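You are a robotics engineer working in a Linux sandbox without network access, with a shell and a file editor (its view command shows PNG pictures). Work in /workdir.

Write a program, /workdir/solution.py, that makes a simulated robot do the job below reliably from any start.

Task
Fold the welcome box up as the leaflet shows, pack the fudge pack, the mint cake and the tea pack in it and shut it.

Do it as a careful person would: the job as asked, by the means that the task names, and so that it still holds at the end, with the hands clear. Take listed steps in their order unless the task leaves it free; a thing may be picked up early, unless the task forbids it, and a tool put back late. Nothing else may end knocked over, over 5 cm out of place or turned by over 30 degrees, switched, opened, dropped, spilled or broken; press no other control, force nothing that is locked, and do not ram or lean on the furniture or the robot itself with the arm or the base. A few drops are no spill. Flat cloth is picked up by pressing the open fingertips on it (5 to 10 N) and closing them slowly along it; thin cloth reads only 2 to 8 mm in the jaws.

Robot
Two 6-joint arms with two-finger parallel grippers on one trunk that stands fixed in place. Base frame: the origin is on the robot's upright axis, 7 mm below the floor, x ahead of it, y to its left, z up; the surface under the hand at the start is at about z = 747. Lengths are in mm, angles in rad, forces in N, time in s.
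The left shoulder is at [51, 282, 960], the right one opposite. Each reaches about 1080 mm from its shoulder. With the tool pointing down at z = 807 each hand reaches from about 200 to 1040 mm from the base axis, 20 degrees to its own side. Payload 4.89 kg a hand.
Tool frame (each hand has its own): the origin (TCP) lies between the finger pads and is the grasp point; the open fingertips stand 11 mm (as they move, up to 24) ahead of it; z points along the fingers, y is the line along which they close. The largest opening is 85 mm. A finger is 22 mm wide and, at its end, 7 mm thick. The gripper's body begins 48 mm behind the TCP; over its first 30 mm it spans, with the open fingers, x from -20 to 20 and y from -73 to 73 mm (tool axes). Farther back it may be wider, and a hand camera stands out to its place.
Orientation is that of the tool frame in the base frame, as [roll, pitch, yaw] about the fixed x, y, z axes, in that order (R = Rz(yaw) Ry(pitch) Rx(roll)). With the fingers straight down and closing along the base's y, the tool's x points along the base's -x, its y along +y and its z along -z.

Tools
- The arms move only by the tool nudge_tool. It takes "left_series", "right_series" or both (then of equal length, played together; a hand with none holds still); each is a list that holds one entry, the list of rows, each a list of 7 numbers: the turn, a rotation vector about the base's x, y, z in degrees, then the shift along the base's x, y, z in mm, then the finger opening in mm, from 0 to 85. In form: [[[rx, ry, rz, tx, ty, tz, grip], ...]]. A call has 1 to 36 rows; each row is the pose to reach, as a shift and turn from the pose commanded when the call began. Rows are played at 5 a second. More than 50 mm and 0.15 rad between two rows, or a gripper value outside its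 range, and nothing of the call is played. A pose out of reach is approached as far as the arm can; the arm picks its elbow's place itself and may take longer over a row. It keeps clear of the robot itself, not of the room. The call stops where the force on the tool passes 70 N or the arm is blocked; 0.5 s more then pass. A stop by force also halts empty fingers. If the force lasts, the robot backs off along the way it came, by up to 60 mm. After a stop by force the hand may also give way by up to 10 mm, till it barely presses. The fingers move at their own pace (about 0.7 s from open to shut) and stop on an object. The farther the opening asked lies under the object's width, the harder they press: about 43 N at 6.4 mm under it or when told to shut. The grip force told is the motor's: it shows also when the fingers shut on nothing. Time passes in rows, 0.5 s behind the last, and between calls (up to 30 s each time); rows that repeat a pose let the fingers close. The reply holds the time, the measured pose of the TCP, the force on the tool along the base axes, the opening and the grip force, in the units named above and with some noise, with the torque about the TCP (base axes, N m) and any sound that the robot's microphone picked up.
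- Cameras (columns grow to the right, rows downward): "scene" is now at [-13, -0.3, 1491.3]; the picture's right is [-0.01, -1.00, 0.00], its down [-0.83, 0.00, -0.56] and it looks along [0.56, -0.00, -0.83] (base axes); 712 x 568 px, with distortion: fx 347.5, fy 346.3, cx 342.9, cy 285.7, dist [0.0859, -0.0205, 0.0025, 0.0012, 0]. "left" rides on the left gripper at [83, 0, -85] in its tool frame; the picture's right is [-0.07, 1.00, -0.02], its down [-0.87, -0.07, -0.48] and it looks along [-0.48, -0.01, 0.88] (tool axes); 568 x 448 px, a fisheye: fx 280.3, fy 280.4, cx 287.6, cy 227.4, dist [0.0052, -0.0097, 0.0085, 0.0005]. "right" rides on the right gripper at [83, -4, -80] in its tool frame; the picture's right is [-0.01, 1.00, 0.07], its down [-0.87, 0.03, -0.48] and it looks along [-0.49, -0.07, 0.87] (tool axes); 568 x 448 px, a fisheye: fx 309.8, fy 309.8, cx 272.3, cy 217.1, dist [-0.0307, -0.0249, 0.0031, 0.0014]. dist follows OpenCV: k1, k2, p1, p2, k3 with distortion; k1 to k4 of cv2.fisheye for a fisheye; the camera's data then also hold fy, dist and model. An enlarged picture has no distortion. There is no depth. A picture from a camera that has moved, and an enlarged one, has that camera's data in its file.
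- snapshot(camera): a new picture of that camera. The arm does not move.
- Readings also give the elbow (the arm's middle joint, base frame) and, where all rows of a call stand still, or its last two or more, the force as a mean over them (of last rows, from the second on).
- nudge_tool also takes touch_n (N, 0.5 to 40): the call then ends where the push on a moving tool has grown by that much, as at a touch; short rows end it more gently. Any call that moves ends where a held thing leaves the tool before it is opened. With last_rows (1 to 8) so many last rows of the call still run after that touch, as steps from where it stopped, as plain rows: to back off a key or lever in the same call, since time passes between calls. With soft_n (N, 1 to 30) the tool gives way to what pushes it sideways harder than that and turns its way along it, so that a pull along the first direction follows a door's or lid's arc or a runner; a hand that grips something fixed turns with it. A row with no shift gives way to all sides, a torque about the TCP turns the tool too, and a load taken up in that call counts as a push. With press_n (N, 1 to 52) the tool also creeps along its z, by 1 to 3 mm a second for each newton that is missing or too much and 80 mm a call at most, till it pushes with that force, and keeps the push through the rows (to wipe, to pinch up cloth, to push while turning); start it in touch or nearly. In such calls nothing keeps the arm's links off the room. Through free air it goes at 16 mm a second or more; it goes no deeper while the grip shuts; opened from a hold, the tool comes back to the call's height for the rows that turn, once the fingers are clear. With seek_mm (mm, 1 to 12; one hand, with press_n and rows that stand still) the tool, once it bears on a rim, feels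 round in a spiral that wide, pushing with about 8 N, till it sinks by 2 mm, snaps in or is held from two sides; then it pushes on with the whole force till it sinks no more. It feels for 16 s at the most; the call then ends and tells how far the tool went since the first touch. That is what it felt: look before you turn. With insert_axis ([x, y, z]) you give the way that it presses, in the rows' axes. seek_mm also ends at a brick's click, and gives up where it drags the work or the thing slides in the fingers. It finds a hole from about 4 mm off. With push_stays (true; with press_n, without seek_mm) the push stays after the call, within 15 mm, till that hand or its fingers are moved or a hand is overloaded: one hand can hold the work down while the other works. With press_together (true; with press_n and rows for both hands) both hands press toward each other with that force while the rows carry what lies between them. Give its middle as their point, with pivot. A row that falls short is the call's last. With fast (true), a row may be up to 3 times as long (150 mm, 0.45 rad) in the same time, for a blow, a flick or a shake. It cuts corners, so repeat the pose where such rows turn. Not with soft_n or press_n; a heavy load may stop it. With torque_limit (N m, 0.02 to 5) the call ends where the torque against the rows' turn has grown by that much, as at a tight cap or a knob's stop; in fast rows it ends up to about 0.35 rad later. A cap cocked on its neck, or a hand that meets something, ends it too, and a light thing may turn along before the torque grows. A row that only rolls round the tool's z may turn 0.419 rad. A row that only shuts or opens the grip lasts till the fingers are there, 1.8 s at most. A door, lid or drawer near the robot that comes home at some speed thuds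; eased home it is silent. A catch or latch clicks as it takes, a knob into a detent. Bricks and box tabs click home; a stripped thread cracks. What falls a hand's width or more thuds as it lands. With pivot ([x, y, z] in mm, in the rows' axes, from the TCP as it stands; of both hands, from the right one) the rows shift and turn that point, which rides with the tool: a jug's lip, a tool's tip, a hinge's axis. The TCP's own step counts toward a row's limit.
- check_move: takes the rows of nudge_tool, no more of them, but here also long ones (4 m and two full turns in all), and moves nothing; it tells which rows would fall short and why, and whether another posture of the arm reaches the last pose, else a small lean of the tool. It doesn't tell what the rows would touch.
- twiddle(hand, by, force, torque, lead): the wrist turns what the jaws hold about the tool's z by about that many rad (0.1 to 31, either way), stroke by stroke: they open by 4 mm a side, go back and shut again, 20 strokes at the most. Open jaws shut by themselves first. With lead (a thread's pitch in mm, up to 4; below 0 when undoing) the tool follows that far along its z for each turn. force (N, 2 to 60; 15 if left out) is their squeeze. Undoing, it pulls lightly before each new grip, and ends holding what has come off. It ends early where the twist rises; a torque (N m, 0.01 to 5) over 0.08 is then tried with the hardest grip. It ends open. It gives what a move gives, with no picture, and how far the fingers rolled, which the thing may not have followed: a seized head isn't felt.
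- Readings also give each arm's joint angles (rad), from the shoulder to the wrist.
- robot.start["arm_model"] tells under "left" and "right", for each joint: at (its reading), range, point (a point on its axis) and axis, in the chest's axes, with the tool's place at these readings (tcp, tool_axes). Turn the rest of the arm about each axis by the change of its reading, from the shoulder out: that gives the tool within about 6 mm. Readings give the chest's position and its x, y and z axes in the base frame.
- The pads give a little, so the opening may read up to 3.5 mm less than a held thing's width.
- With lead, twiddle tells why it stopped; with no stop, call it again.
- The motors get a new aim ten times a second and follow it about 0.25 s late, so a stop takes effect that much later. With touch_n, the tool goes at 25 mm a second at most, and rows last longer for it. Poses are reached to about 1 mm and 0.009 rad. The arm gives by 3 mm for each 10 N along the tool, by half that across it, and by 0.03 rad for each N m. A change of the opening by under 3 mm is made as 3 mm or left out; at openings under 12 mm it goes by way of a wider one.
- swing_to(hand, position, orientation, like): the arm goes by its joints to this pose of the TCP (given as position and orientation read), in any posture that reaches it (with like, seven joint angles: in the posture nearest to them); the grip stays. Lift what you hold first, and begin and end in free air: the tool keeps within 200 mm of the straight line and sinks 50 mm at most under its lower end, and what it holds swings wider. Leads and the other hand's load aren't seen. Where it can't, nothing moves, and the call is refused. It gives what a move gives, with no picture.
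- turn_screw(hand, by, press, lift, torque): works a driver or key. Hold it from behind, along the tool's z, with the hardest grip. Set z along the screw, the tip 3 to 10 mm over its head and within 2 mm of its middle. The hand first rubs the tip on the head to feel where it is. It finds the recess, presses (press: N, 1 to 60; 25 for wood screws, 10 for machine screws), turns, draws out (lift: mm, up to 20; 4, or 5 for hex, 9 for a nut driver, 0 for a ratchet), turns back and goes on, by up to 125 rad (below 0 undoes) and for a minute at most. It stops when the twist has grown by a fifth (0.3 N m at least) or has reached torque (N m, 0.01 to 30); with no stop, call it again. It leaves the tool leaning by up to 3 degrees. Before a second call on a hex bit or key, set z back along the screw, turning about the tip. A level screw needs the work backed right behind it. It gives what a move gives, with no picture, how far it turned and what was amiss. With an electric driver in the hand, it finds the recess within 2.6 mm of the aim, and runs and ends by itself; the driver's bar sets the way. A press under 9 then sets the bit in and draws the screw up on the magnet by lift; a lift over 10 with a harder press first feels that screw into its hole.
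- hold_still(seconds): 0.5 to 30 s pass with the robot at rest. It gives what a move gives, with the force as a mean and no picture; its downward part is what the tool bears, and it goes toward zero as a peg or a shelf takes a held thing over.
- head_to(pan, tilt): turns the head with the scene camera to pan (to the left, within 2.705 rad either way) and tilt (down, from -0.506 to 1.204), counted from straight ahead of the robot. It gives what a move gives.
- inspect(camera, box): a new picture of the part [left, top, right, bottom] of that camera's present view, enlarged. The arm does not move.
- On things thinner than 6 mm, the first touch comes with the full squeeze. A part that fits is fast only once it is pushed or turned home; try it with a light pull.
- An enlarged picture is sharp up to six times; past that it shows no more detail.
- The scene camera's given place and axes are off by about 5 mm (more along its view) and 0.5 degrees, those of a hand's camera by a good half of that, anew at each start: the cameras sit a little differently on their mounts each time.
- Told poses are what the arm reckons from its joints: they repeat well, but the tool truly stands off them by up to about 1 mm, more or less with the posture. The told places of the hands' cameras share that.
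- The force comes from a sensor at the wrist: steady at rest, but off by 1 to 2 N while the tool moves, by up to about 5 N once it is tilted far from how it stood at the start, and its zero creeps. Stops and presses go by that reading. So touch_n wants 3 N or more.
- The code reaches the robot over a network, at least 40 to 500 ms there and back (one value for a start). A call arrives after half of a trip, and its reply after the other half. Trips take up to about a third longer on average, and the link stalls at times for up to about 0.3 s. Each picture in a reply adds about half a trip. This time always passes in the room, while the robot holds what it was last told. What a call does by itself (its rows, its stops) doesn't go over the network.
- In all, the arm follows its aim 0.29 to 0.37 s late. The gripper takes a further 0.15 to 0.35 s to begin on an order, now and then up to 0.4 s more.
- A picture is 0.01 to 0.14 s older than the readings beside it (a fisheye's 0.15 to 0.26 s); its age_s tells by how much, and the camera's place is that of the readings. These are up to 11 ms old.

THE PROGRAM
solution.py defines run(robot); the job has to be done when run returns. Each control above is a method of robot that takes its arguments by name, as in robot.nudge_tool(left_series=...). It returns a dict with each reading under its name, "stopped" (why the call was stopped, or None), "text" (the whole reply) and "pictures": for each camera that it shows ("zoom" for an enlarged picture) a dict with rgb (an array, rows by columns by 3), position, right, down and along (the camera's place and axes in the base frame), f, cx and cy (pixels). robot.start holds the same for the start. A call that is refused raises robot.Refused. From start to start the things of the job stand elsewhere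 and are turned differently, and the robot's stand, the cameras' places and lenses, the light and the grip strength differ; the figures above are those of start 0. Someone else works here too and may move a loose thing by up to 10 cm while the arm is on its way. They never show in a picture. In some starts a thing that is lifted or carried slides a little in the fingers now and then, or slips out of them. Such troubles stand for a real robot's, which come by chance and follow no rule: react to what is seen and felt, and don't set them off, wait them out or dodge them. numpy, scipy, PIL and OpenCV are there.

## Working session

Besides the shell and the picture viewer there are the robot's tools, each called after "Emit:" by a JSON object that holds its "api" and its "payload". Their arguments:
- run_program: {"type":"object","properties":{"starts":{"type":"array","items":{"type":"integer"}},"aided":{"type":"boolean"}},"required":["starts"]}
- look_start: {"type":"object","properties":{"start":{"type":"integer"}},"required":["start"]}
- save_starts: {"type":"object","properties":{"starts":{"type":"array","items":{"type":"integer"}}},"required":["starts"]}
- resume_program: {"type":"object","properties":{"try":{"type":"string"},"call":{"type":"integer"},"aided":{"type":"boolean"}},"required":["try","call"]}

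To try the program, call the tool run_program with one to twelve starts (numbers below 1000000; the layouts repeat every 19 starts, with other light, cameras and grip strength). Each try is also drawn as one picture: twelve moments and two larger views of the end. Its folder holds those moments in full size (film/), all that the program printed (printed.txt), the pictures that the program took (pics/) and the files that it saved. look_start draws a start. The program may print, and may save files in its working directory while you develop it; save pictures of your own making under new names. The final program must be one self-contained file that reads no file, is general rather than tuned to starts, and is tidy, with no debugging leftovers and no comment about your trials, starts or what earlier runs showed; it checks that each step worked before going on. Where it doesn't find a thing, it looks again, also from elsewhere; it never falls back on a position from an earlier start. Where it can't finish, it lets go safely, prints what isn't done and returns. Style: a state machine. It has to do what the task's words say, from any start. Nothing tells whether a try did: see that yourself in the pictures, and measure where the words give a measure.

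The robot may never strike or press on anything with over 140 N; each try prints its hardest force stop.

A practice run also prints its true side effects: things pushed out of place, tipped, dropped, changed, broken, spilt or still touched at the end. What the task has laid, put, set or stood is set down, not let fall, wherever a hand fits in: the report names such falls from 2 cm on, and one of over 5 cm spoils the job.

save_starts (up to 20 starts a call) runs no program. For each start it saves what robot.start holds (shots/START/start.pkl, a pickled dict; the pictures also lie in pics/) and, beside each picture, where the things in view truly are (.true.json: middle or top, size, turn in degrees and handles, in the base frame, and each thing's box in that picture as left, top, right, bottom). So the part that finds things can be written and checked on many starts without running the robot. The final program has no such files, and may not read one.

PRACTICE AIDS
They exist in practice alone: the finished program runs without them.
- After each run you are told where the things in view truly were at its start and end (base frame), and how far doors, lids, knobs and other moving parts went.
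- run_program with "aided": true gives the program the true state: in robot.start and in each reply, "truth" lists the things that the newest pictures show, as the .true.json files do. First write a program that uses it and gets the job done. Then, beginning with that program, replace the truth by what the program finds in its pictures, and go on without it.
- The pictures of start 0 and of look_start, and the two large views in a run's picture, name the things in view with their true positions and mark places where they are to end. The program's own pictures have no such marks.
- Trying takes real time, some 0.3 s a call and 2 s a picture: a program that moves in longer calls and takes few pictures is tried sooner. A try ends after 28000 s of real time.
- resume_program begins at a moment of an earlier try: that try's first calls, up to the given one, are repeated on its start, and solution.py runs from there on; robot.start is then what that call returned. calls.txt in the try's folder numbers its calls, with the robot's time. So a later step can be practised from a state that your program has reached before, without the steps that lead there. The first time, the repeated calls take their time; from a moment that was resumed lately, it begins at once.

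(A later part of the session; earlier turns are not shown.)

View /tmp/a.png

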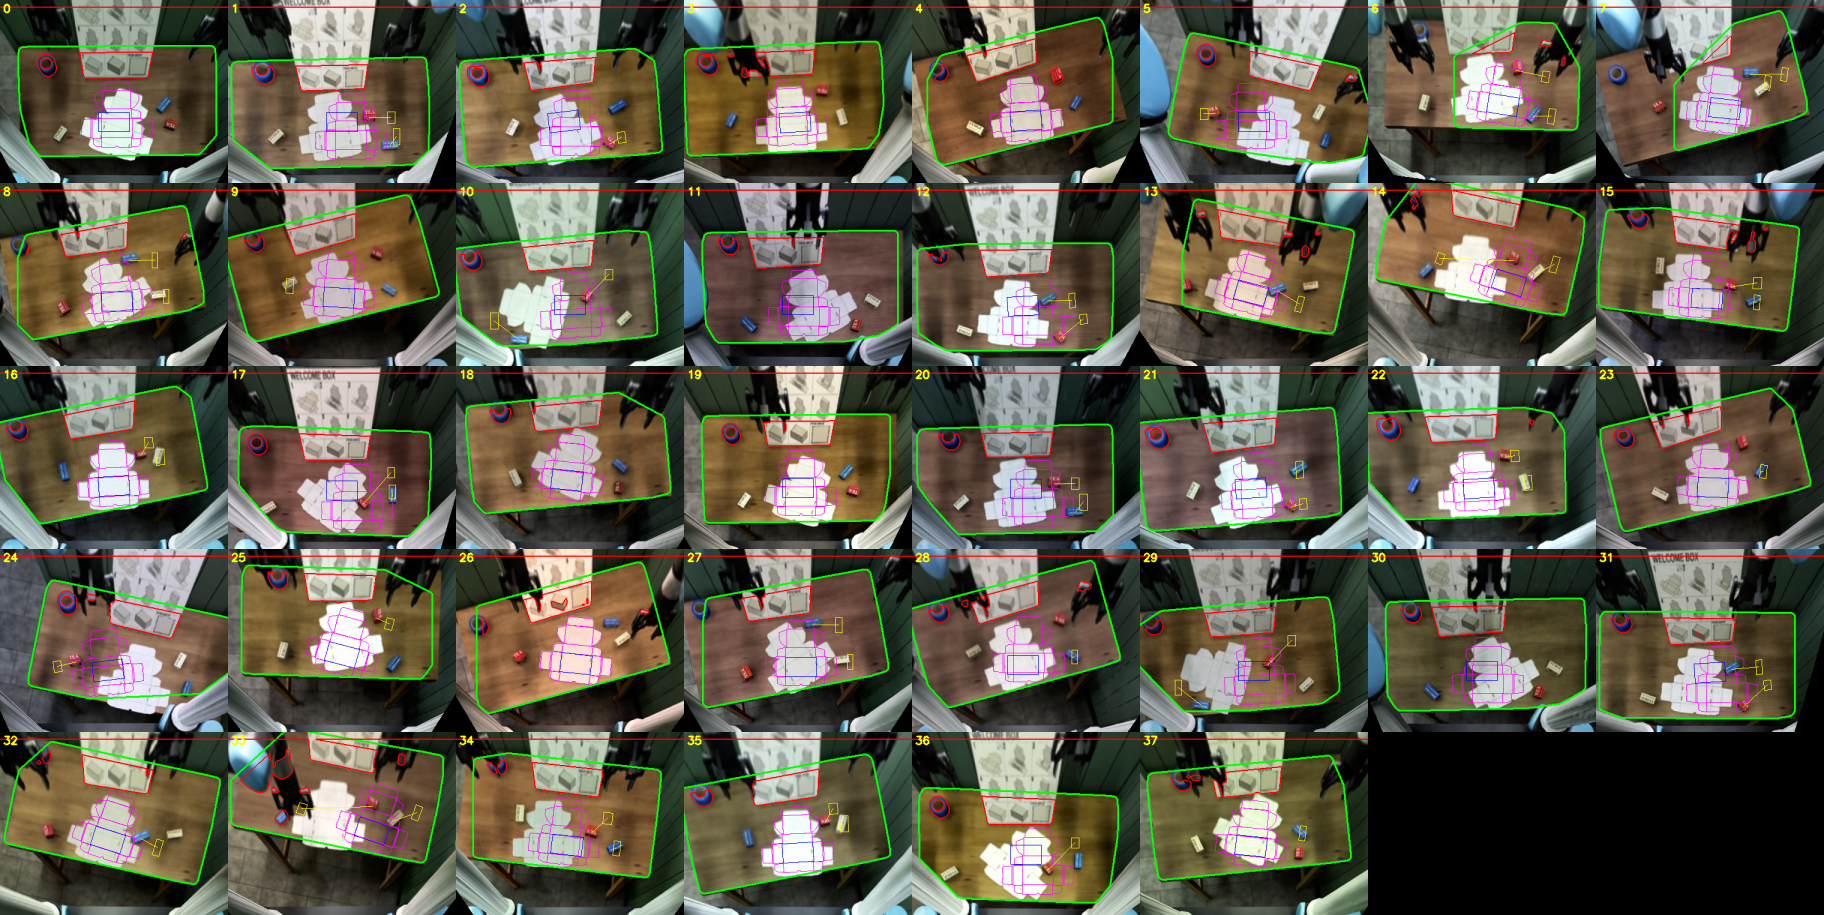

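```bash
cd /workdir && ls && wc -l src/*.py dev/*.py
```

```text
__pycache__
dev
pics
runs
shots
solution.py
src
start0
   197 src/10_motion.py
    87 src/20_model.py
   307 src/30_sight.py
    90 src/40_site.py
   348 src/50_folding.py
    95 src/55_packing.py
   305 src/60_job.py
    29 dev/common.py
    16 dev/e1.py
    10 dev/ed.py
    83 dev/hooks.py
    24 dev/kin.py
    90 dev/lib0.py
     2 dev/main.py
    10 dev/main_walls.py
   294 dev/old_50_job.py
    32 dev/reach.py
    28 dev/rect0.py
     6 dev/show.py
     4 dev/vis.py
  2057 total
```

```bash
cd /workdir && cat src/10_motion.py src/20_model.py
```

```text
import re

import cv2
import numpy as np
from scipy import ndimage, optimize
from scipy.spatial.transform import Rotation

# The box's own frame has u to the right, v from the front wall to the lid and
# w up from the table, with its origin under the middle of the floor.
LEFT, RIGHT = -1, 1
HAND = {LEFT: "left", RIGHT: "right"}
TOOL_DOWN = np.diag([-1.0, 1.0, -1.0])
PAD_HALF_WIDTH, PAD_THICK, FINGER_THICK = 11.0, 7.0, 15.0
MM_PER_N = 0.36

CARD = 3.0
MID = CARD / 2
HALF_U, HALF_V, WALL = 103.0, 64.0, 63.0
EAR_U, WING_U = 100.0, 92.0
SIDE_LENGTH, LID, FLAP = 130.5, 124.5, 57.0
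RIM = MID + WALL


class StepFailed(Exception):
    """A step did not come out as it should."""


def vec(*values):
    return np.array(values, float)


def cos(degrees):
    return np.cos(np.radians(degrees))


def sin(degrees):
    return np.sin(np.radians(degrees))


def turn(rotvec_degrees):
    return Rotation.from_rotvec(rotvec_degrees, degrees=True).as_matrix()


def steps(first, last, step):
    """Evenly spaced values from first to last, at most step apart."""
    return np.linspace(first, last, int(np.ceil(abs(last - first) / step)) + 1)


def tip_reach(gap):
    """How far the fingertips stand ahead of the TCP at this opening."""
    return np.sqrt(57.5 ** 2 - (gap / 2 - 5.5) ** 2) - 33.0


def tool_axes(pose):
    return turn([pose[3], pose[4], 0]) @ turn([0, 0, pose[5]]) @ TOOL_DOWN


def tcp_of(pose):
    return pose[:3] - tool_axes(pose)[:, 2] * tip_reach(pose[6])


def pose_of(tips, axes, gap):
    tilt = Rotation.align_vectors([axes[:, 2]], [[0, 0, -1]])[0]
    spun = tilt.as_matrix().T @ axes @ TOOL_DOWN
    return vec(*tips, *tilt.as_rotvec(degrees=True)[:2], np.degrees(np.arctan2(spun[1, 0], spun[0, 0])), gap)


def rest_pose(side, table):
    return vec(420, -side * 400, table + 300, 0, 0, side * 45, 0)


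class Frame:
    """A level frame on the table; with heading 0 its v axis is the base's x."""

    def __init__(self, x, y, z, heading):
        self.origin = vec(x, y, z)
        self.heading = heading
        self.axes = turn([0, 0, heading - 90])

    def to_base(self, points):
        return np.asarray(points, float) @ self.axes.T + self.origin

    def from_base(self, points):
        return (np.asarray(points, float) - self.origin) @ self.axes

    def pose(self, u, v, w, lean=0.0, pitch=0.0, spin=0.0, gap=0.0):
        """A hand pose: the wrist leans to +u by lean and to -v by pitch.

        With no spin the jaws close along u and the camera is on the -v side.
        """
        tilt = self.axes @ vec(pitch, lean, 0)
        return vec(*self.to_base([u, v, w]), tilt[0], tilt[1], self.heading + spin, gap)

    def swung(self, pose, pivot, rotvec):
        """The pose turned about a pivot; the pivot and the turn are in this frame."""
        rotation, centre = turn(self.axes @ np.asarray(rotvec, float)), self.to_base(pivot)
        return pose_of(centre + rotation @ (pose[:3] - centre), rotation @ tool_axes(pose), pose[6])


class Arms:
    """Moves the hands through poses [fingertips x y z, tilt x y, spin, gap]."""

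    def __init__(self, robot):
        self.robot = robot
        self.reply = robot.start
        self.carrying = False
        self.aim = {side: self.measured(side) for side in HAND}

    def read(self, side, what):
        return np.array(self.reply[f"{HAND[side]}_{what}"], float)

    def measured(self, side):
        axes = Rotation.from_euler("xyz", self.read(side, "orientation")).as_matrix()
        gap = float(np.clip(self.read(side, "finger_gap"), 0, 85))
        return pose_of(self.read(side, "position") + axes[:, 2] * tip_reach(gap), axes, gap)

    def move(self, side, *poses, **options):
        return self.move_both({side: list(poses)}, **options)

    def move_both(self, paths, speed=220.0, **options):
        """Plays the paths together. Returns True if a touch ended them."""
        rows, restarts = self._rows(paths, speed), 0
        while rows:
            batch = rows[:36]
            series = {f"{HAND[side]}_series": [[self._row(side, row[side]) for row in batch]] for side in paths}
            self.reply = self.robot.nudge_tool(**series, **options)
            stopped = self.reply["stopped"] or ("out of reach" in self.reply["text"] and "a pose is out of reach")
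            if not stopped:
                self.aim.update(batch[-1])
                rows = rows[36:]
                continue
            touched = "touch_n" in options and "as was asked" in stopped
            unloaded = "left the tool" in stopped and not self.carrying and restarts < 6
            row = re.search(r"in row (\d+)", self.reply["text"])
            self._take_stop(batch, touched, keep_holding=touched or unloaded)
            if touched:
                return True
            if not unloaded:
                raise StepFailed(stopped)
            rows, restarts = rows[int(row.group(1)) - 1 if row else len(batch):], restarts + 1
        return False

    def _take_stop(self, batch, touched, keep_holding):
        """A stop relaxes both arms; one that was leaning on the work leans again."""
        before = dict(self.aim)
        for side in HAND:
            line = [before[side]] + [row[side] for row in batch if side in row]
            on_line = touched and len(line) > 1
            self.aim[side] = self._nearest(side, line) if on_line else vec(*self.measured(side)[:6], line[-1][6])
        for side in set(HAND) - set(batch[0]):
            if keep_holding and np.linalg.norm((before[side] - self.aim[side])[:3]) > 3:
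                self.move(side, before[side], speed=40)

    def shift(self, side, offset, **options):
        return self.move(side, self.shifted(side, offset), **options)

    def shifted(self, side, offset):
        return self.aim[side] + vec(*offset, 0, 0, 0, 0)

    def grip(self, side, gap):
        pose = vec(*self.aim[side][:6], gap)
        self.move(side, *[pose] * 6)
        return float(self.read(side, "finger_gap"))

    def can_reach(self, side, poses):
        rows = [self._row(side, pose) for pose in poses]
        return "every row is in reach" in self.robot.check_move(**{f"{HAND[side]}_series": [rows]})["text"]

    def wait(self, seconds):
        self.reply = self.robot.hold_still(seconds=seconds)

    def _rows(self, paths, speed):
        rows, here = [], {side: self.aim[side] for side in paths}
        for index in range(max(map(len, paths.values()))):
            there = {side: path[min(index, len(path) - 1)] for side, path in paths.items()}
            count = 1
            for side in paths:
                change = there[side] - here[side]
                angle = np.hypot(np.hypot(*change[3:5]), change[5]) + 0.4 * min(np.hypot(*change[3:5]), abs(change[5]))
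                count = max(count, int(np.ceil(max(np.linalg.norm(change[:3]) * 5 / speed, angle / 8.4))))
            for k in range(1, count + 1):
                rows.append({side: here[side] + (there[side] - here[side]) * k / count for side in paths})
            here = there
        return rows

    def _row(self, side, pose):
        start = self.aim[side]
        rotation = Rotation.from_matrix(tool_axes(pose) @ tool_axes(start).T).as_rotvec(degrees=True)
        return [float(x) for x in (*rotation, *(tcp_of(pose) - tcp_of(start)), np.clip(pose[6], 0, 85))]

    def _nearest(self, side, line):
        """The pose on the commanded line at which the hand has stopped."""
        tips, options = self.measured(side)[:3], []
        for a, b in zip(line, line[1:]):
            way = (b - a)[:3]
            options.append(a + (b - a) * np.clip((tips - a[:3]) @ way / (way @ way + 1e-9), 0, 1))
        return min(options, key=lambda pose: np.linalg.norm(pose[:3] - tips))


def box_panels():
    """The blank as name: (parent, hinge point, outward direction, outline)."""
    def oblong(u0, u1, v0, v1):
        return [(u0, v0), (u1, v0), (u1, v1), (u0, v1)]

    def mirrored(half):
        return half + [(-u, v) for u, v in half[::-1]]

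    lid_start, lid_end = HALF_V + WALL, HALF_V + WALL + LID
    flap_corner = [(67 + 20 * cos(a), lid_end + FLAP - 20 + 20 * sin(a)) for a in (0, 30, 60, 90)]
    panels = {
        "floor": (None, (0, 0), (0, 1), oblong(-HALF_U, HALF_U, -HALF_V, HALF_V)),
        "front": ("floor", (0, -HALF_V), (0, -1), mirrored([(EAR_U, -HALF_V), (EAR_U, -lid_start), (11, -lid_start), (6, -118)])),
        "back": ("floor", (0, HALF_V), (0, 1), oblong(-EAR_U, EAR_U, HALF_V, lid_start)),
        "lid": ("back", (0, lid_start), (0, 1), oblong(-WING_U, WING_U, lid_start, lid_end)),
        "flap": ("lid", (0, lid_end), (0, 1), mirrored([(87, lid_end)] + flap_corner)),
    }
    for side, hand in HAND.items():
        ear = [(EAR_U, 67.5), (159.5, 67.5), (159.5, 109), (135, 122.5), (EAR_U, 125)]
        wing = [(WING_U, 130), (103, 133), (115, 141), (128, 154), (146, 183), (146, 226), (WING_U, 246)]
        tab = [(233.5, 21), (236.5, 23), (236.5, 45), (233.5, 47), (233.5, 58), (173, 61)]
        for name, parent, hinge, outline in (
                ("front ear", "front", EAR_U, [(u, -v) for u, v in ear]),
                ("back ear", "back", EAR_U, ear),
                ("wing", "lid", WING_U, wing),
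                ("outer", "floor", HALF_U, oblong(HALF_U, 166, -65.5, 65.5)),
                ("rim", f"{hand} outer", 166, oblong(166, 173, -61, 61)),
                ("inner", f"{hand} rim", 173, tab + [(u, -v) for u, v in tab[::-1]])):
            panels[f"{hand} {name}"] = (parent, (side * hinge, 0), (side, 0), [(side * u, v) for u, v in outline])
    return panels


def border(outline, spacing=7.0):
    """Points along an outline, away from its corners, and the outward normals there."""
    corners = np.array(outline, float)
    sense = np.sign(cv2.contourArea(corners.astype(np.float32), oriented=True))
    points, normals = [], []
    for a, b in zip(corners, np.roll(corners, -1, axis=0)):
        length = np.linalg.norm(b - a)
        count = int(length / spacing - 0.3)
        points += [a + (b - a) * (k + 0.5) / count for k in range(count)]
        normals += [sense * vec(b[1] - a[1], a[0] - b[0]) / length] * count
    return np.array(points), np.array(normals)


PANELS = box_panels()
BORDERS = {name: border(panel[3]) for name, panel in PANELS.items()}


class Box:
    """Where the box stands and how far each of its creases is folded, in degrees."""

    def __init__(self, frame, folds=None):
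        self.frame = frame
        self.folds = {name: 0.0 for name in PANELS} | (folds or {})

    def folded(self, folds):
        return Box(self.frame, self.folds | folds)

    def moved(self, dx, dy, turned, dz=0.0):
        return Box(Frame(*self.frame.origin + vec(dx, dy, dz), self.frame.heading + turned), self.folds)

    def placements(self):
        """Axes and origin that take each panel from the flat drawing to the base frame."""
        placed = {None: (self.frame.axes, self.frame.to_base([0, 0, MID]))}
        for name, (parent, hinge, (out_u, out_v), _) in PANELS.items():
            axes, origin = placed[parent]
            cross = np.array([[0, 0, -out_u], [0, 0, -out_v], [out_u, out_v, 0]])
            fold = np.eye(3) + sin(self.folds[name]) * cross + (1 - cos(self.folds[name])) * cross @ cross
            placed[name] = axes @ fold, origin + axes @ (np.eye(3) - fold)[:, :2] @ hinge
        return placed

    def outlines(self):
        placed = self.placements()
        return {name: panel[3] @ placed[name][0][:, :2].T + placed[name][1] for name, panel in PANELS.items()}

    def edges(self, eye):
        """Round the face that each panel turns to the eye: rows of [point, outward, along]."""
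        placed, rows = self.placements(), []
        for name, (spots, outward) in BORDERS.items():
            axes, origin = placed[name]
            face = axes[:, 2] * MID * np.sign((eye - origin) @ axes[:, 2])
            plane = axes[:, :2].T
            rows.append(np.stack([spots @ plane + origin + face, outward @ plane, outward[:, ::-1] * (1, -1) @ plane], 1))
        return np.concatenate(rows)
```

```bash
cd /workdir && cat src/30_sight.py
```

```text
# Tints are weighted sums of the logarithms of red, green and blue.
WHITENESS, CREAMINESS = (-2.0, 2.0, 1.0), (-2.0, 3.0, 0.0)
BLUENESS, REDNESS, YELLOWNESS = (-1.0, 0.0, 1.0), (1.0, -1.0, 0.0), (0.5, 0.5, -1.0)


class View:
    """A picture and its camera; error shifts and turns the camera on its mount."""

    def __init__(self, picture, error=np.zeros(6)):
        self.picture = picture
        self.log = np.log(cv2.GaussianBlur(np.asarray(picture["rgb"], np.float32), (0, 0), 0.8) + 10)
        self.white = self.log @ np.float32(WHITENESS)
        self.correct(error)

    def correct(self, error):
        told = np.array([self.picture[key] for key in ("right", "down", "along")], float).T
        self.eye = np.array(self.picture["position"], float) + told @ error[:3]
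        self.axes = told @ turn(error[3:])

    def pixels(self, points):
        seen = (np.asarray(points, float) - self.eye) @ self.axes
        x, y = np.moveaxis(seen[..., :2] / np.maximum(seen[..., 2:], 1.0), -1, 0)
        lens, r2 = self.picture.get("dist"), x * x + y * y + 1e-12
        if lens is not None and len(lens) == 4:
            angle = np.arctan(np.sqrt(r2))
            scale = angle * np.polyval([*lens[::-1], 1], angle ** 2) / np.sqrt(r2)
            x, y = x * scale, y * scale
        elif lens is not None:
            k1, k2, p1, p2, k3 = lens
            scale = np.polyval([k3, k2, k1, 1], np.minimum(r2, 2.5))
            x, y = x * scale + 2 * p1 * x * y + p2 * (r2 + 2 * x * x), y * scale + p1 * (r2 + 2 * y * y) + 2 * p2 * x * y
        picture = self.picture
        return np.stack([x * picture["f"] + picture["cx"], y * picture.get("fy", picture["f"]) + picture["cy"]], -1)

    def from_above(self, grid, height):
        """The log colours over a grid at this height; nan where the picture ends."""
        return sample(self.log, self.pixels(grid.points(height)), np.nan)

    def silhouette(self, box):
        mask = np.zeros(self.white.shape, np.uint8)
        outlines = list(box.outlines().values())
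        corners = np.rint(self.pixels(np.concatenate(outlines)) * 16).astype(np.int32)
        for outline in np.split(corners, np.cumsum([len(outline) for outline in outlines[:-1]])):
            cv2.fillPoly(mask, [outline], 1, shift=4)
        return mask

    def outline(self, box):
        """The box's edge points that lie on its silhouette: numbers, pixels, outward pixels per mm."""
        edges = box.edges(self.eye)
        spots = self.pixels(edges[:, 0])
        outward, along = np.moveaxis(self.pixels(edges[:, :1] + edges[:, 1:]) - spots[:, None], 1, 0)
        normals = along[:, ::-1] * (1, -1) / (np.linalg.norm(along, axis=1, keepdims=True) + 1e-9)
        scale = self.picture["f"] / np.linalg.norm(edges[:, 0] - self.eye, axis=1)
        facing = np.sum(normals * outward, axis=1) / scale
        normals *= (np.sign(facing) * scale)[:, None]
        beyond = sample(self.silhouette(box), spots[:, None] + normals[:, None] * vec(3.5, 7, 11)[:, None])
        framed = np.all((spots > 8) & (spots < np.array(self.white.shape[::-1]) - 8), axis=1)
        numbers = np.flatnonzero((beyond.max(axis=1) == 0) & (np.abs(facing) > 0.15) & framed)
        return numbers, spots[numbers], normals[numbers]

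    def contrast(self, spots, offsets):
        """1 where it is clearly whiter inside an edge than outside it, 0 where it is not."""
        return np.clip((sample(self.white, spots - offsets) - sample(self.white, spots + offsets)) / 0.45, 0, 1)

    def agreement(self, box, tolerance=3.0):
        """The share of the box's outline that the picture shows within this many mm."""
        numbers, spots, normals = self.outline(box)
        return float(self.contrast(spots, normals * tolerance).mean()) if len(numbers) > 30 else 0.0

    def search(self, box, reach, swing, step):
        """The best place for the box within this shift and this turn."""
        shifts = np.array([(x, y, 0) for x in steps(-reach, reach, step) for y in steps(-reach, reach, step)])
        best = (-1.0, box)
        for turned in steps(-swing, swing, step / 3):
            trial = box.moved(0, 0, turned)
            numbers, _, normals = self.outline(trial)
            spots = self.pixels(trial.edges(self.eye)[numbers[::2], 0] + shifts[:, None])
            scores = self.contrast(spots, normals[::2] * step).mean(axis=1)
            if scores.max() > best[0]:
                best = (scores.max(), trial.moved(*shifts[scores.argmax(), :2], 0))
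        return best[1]

    def edges_near(self, box, reach):
        """The pictured edges near the box's outline: numbers, pixels, outward mm per pixel."""
        numbers, spots, normals = self.outline(box)
        scale = np.linalg.norm(normals, axis=1, keepdims=True)
        offsets = np.linspace(-1, 1, 41) * np.maximum(reach * scale, 2.5)
        places = spots[:, None] + (normals / scale)[:, None] * offsets[..., None]
        pixel = (normals / scale)[:, None] * 1.2
        fall = sample(self.white, places - pixel) - sample(self.white, places + pixel)
        best = (fall * (1 - 0.3 * np.linspace(-1, 1, 41) ** 4)).argmax(axis=1)
        rows = np.flatnonzero((fall.max(axis=1) > 0.18) & (best > 0) & (best < 40))
        return numbers[rows], places[rows, best[rows]], (normals / scale ** 2)[rows]

    def cut_edge(self, box, name, angles):
        """The fold at which a standing panel's brown top edge shows against the white card."""
        def darkness(angle):
            axes, origin = box.folded({name: angle}).placements()[name]
            spots = self.pixels(top @ axes[:, :2].T + origin)
            across = np.gradient(spots, axis=0)[:, ::-1] * (1, -1)
            across *= 3.6 * self.picture["f"] / np.linalg.norm(origin - self.eye) / np.linalg.norm(across, axis=1, keepdims=True)
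            left, middle, right = (sample(blurred, spots + across * k) for k in (-1, 0, 1))
            return np.clip(np.minimum(left, right) - middle, -0.2, 1.2).mean()

        points, outward = BORDERS[name]
        top = points[outward[:, 1] * np.sign(points[:, 1]) > 0.8]
        blurred = cv2.GaussianBlur(self.white, (0, 0), 1.0)
        scores = np.array([darkness(angle) for angle in angles])
        near = (scores > 0.8 * scores.max()) & (np.abs(angles - angles[scores.argmax()]) < 6)
        return float(angles[near].mean()) if scores.max() > 0.15 else None

    def misses(self, box, found):
        numbers, places, normals = found
        return np.sum((self.pixels(box.edges(self.eye)[numbers, 0]) - places) * normals, axis=1)

    def fit(self, box, creases=()):
        """Refines the box's place and the folds of these creases."""
        def changed(x):
            return box.moved(*x[:3]).folded({name: box.folds[name] + by for name, by in zip(creases, x[3:])})

        change = np.zeros(3 + len(creases))
        for reach in (9, 6, 3.5, 2.5):
            found = self.edges_near(changed(change), reach)
            change = solve(lambda x: np.append(tamed(self.misses(changed(x), found), reach / 3), x[3:] / 8), change)
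        return changed(change)


def sample(image, pixels, outside=0.0):
    pixels = np.asarray(pixels, np.float32)
    rows = pixels.reshape(-1, pixels.shape[-2], 2)
    values = cv2.remap(image, rows, None, cv2.INTER_LINEAR, borderValue=[outside] * 3)
    return values.reshape(pixels.shape[:-1] + image.shape[2:])


def tamed(misses, scale):
    """Residuals in which outliers count for little."""
    return np.sign(misses) * scale * np.sqrt(np.log1p((misses / scale) ** 2))


def solve(residuals, guess):
    def jacobian(x):
        here = residuals(x)
        return np.stack([(residuals(x + nudge) - here) / 0.01 for nudge in np.eye(len(x)) * 0.01], 1)

    return optimize.least_squares(residuals, guess, jacobian, ftol=1e-4, max_nfev=12).x


class Grid:
    """Square cells on a level plane; rows run along x and columns along y."""

    def __init__(self, low, high, cell):
        self.low, self.cell = np.array(low, float), cell
        self.shape = tuple(int(size) for size in (np.array(high) - self.low) / cell)

    def points(self, height):
        return np.dstack([np.moveaxis(np.indices(self.shape), 0, -1) * self.cell + self.low, np.full(self.shape, height)])

    def pixels(self, points):
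        return ((np.asarray(points)[..., :2] - self.low) / self.cell)[..., ::-1]

    def morph(self, image, operation, across):
        size = 2 * int(across / self.cell / 2) + 1
        return cv2.morphologyEx(image.astype(np.float32), operation, cv2.getStructuringElement(cv2.MORPH_ELLIPSE, (size, size)))

    def covered(self, outlines):
        mask = np.zeros(self.shape, np.uint8)
        for outline in outlines:
            cv2.fillPoly(mask, [np.rint(self.pixels(outline)).astype(np.int32)], 1)
        return mask > 0

    def depth(self, mask):
        """How far each cell lies inside the mask; negative outside it."""
        return (self.cell * (ndimage.distance_transform_edt(mask) - ndimage.distance_transform_edt(~mask))).astype(np.float32)


TABLE_GRID = Grid((130, -760), (1350, 760), 4.0)


class Table:
    """The table top as seen round the flat blank: where it ends and what stands on it."""

    def __init__(self, view, box, packs):
        grid = TABLE_GRID
        colours = cv2.blur(view.from_above(grid, box.frame.origin[2]), (3, 3))
        from_blank = -grid.depth(grid.covered(box.outlines().values()))
        colours -= np.nanmedian(colours[(from_blank > 20) & (from_blank < 120)], axis=0)
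        light = colours.mean(axis=2)
        hues = colours - light[..., None]
        oddness = np.linalg.norm(hues, axis=2) / np.linalg.norm(np.nanmedian(hues[from_blank < -10], axis=0))
        loose = (from_blank < 12) | (grid.depth(grid.covered([pack.outline() for pack in packs])) > -35)
        even = grid.morph(light, cv2.MORPH_GRADIENT, 8) < 0.16
        patches, count = ndimage.label(grid.morph(even & (oddness < 0.7) & (light > -1.1) & ~loose, cv2.MORPH_OPEN, 44))
        wooden = [number for number in range(1, count + 1)
                  if np.median(oddness[patches == number]) < 0.35 and np.median(light[patches == number]) > -0.55]
        hull = cv2.convexHull(cv2.findNonZero(np.uint8(np.isin(patches, wooden))))
        self.insets = grid.depth(cv2.fillConvexPoly(np.zeros(grid.shape, np.uint8), hull, 1) > 0) + 8
        standing = grid.morph((oddness > 0.6 - 0.5 * np.minimum(light, 0)) & ~loose, cv2.MORPH_OPEN, 16) > 0
        self.clearances = -grid.depth((standing & (self.insets > 45)) | (grid.points(0)[..., 0] > 1300))

    def inset(self, points):
        """How far the points lie inside the table's edge."""
        return sample(self.insets, TABLE_GRID.pixels(points), -200.0)

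    def clearance(self, points):
        """How far the points are from the things that stand on the table."""
        return sample(self.clearances, TABLE_GRID.pixels(points), 200.0)


# name: (usual length, width and height; tint against wood; tint against card)
PACKS = {
    "fudge pack": ((99, 48, 22), CREAMINESS, YELLOWNESS),
    "mint cake": ((100, 45, 16), BLUENESS, BLUENESS),
    "tea pack": ((70, 52, 23), REDNESS, REDNESS),
}


class Pack:
    """A pack that lies with its length along the v axis of its frame."""

    def __init__(self, name, frame, length, width):
        self.name, self.frame, self.length, self.width = name, frame, length, width

    def outline(self):
        return self.frame.to_base([(u * self.width / 2, v * self.length / 2, 0) for u, v in ((-1, -1), (1, -1), (1, 1), (-1, 1))])


def colour_name(colour):
    if colour @ BLUENESS > 0.22:
        return "mint cake"
    return "tea pack" if colour @ REDNESS > 0.36 else "fudge pack"


def find_pack(view, name, grid, ground, box):
    """The best match for a pack on the table; what the box hides is left out."""
    (length, width, height), weights, _ = PACKS[name]
    masks = []
    for level in (ground + 3, ground + height):
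        colours = view.from_above(grid, level)
        tint = colours @ np.float32(weights)
        if weights == CREAMINESS:
            pale = sample(view.silhouette(box), view.pixels(grid.points(level))) | (colours @ BLUENESS > 0.22)
            tint[grid.morph(pale, cv2.MORPH_DILATE, 8) > 0] = np.nan
        elif weights == BLUENESS:
            tint = np.maximum(tint, 0)
        tint = grid.morph(np.nan_to_num(tint, nan=np.nanmedian(tint)), cv2.MORPH_CLOSE, 26 if weights == REDNESS else 14)
        excess = grid.morph(tint, cv2.MORPH_TOPHAT, 90)
        masks.append(ndimage.binary_fill_holes(excess > np.maximum(0.22, 0.38 * grid.morph(excess, cv2.MORPH_DILATE, 30))))
    parts, count = ndimage.label(grid.morph(masks[0] & masks[1], cv2.MORPH_OPEN, 12))
    best = (22.0, None)
    for number in range(1, count + 1):
        part = parts == number
        (column, row), size, angle = cv2.minAreaRect(cv2.findNonZero(np.uint8(part)))
        short, long = (np.sort(size) + 0.5) * grid.cell
        misfit = np.hypot(long - length, short - width) + 60 * max(0, 0.88 - part.sum() * grid.cell ** 2 / (short * long))
        if misfit < best[0] and colour_name(np.nanmedian(colours[part], axis=0)) == name:
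            heading = (-angle + (90 if size[0] > size[1] else 0) + 90) % 180 - 90
            best = (misfit, Pack(name, Frame(*grid.low + vec(row, column) * grid.cell, ground, heading), long, short))
    return best[1]


class Eyes:
    """Takes pictures and keeps what is known about how the cameras sit."""

    def __init__(self, robot):
        self.robot = robot
        self.errors = {camera: np.zeros(6) for camera in ("scene", "left", "right")}
        self.wide = None

    def snapshot(self, camera="scene"):
        view = View(self.robot.snapshot(camera=camera)["pictures"][camera], self.errors[camera])
        if camera == "scene":
            self.wide = view
        return view

    def close_up(self, boxes):
        """An enlarged picture that holds all of these boxes."""
        spots = self.wide.pixels(np.concatenate([outline for box in boxes for outline in box.outlines().values()]))
        size = np.array(self.wide.white.shape[::-1])
        half = size * min(((np.ptp(spots, axis=0) / 2 + 14) / size).max(), 0.5)
        middle = np.clip((spots.min(axis=0) + spots.max(axis=0)) / 2, half, size - half)
        reply = self.robot.inspect(camera="scene", box=[int(edge) for edge in (*middle - half, *middle + half)])
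        return View(reply["pictures"]["zoom"], self.errors["scene"])

    def calibrate(self, views, blank):
        """Finds the blank's place and the cameras' errors that fit all (camera, view) pairs."""
        spread = np.concatenate([np.repeat((6.0, 0.5) if camera == "scene" else (3.0, 0.3), 3) for camera in self.errors])

        def applied(x):
            self.errors = dict(zip(self.errors, (x[3:] * spread).reshape(-1, 6)))
            for camera, view in views:
                view.correct(self.errors[camera])
            return blank.moved(*x[:3])

        def residuals(x):
            box = applied(x)
            misses = np.concatenate([view.misses(box, edges) for (_, view), edges in zip(views, found)])
            return np.append(tamed(misses, reach / 3) / 2.5, x[3:])

        change = np.zeros(3 + len(spread))
        applied(change)
        found = [view.edges_near(view.fit(view.search(blank, 24, 3, 6)), 6) for _, view in views]
        for reach in (30, 5, 3, 2):
            change = solve(residuals, change)
            found = [view.edges_near(applied(change), min(reach, 5)) for _, view in views]
        return applied(change)
```

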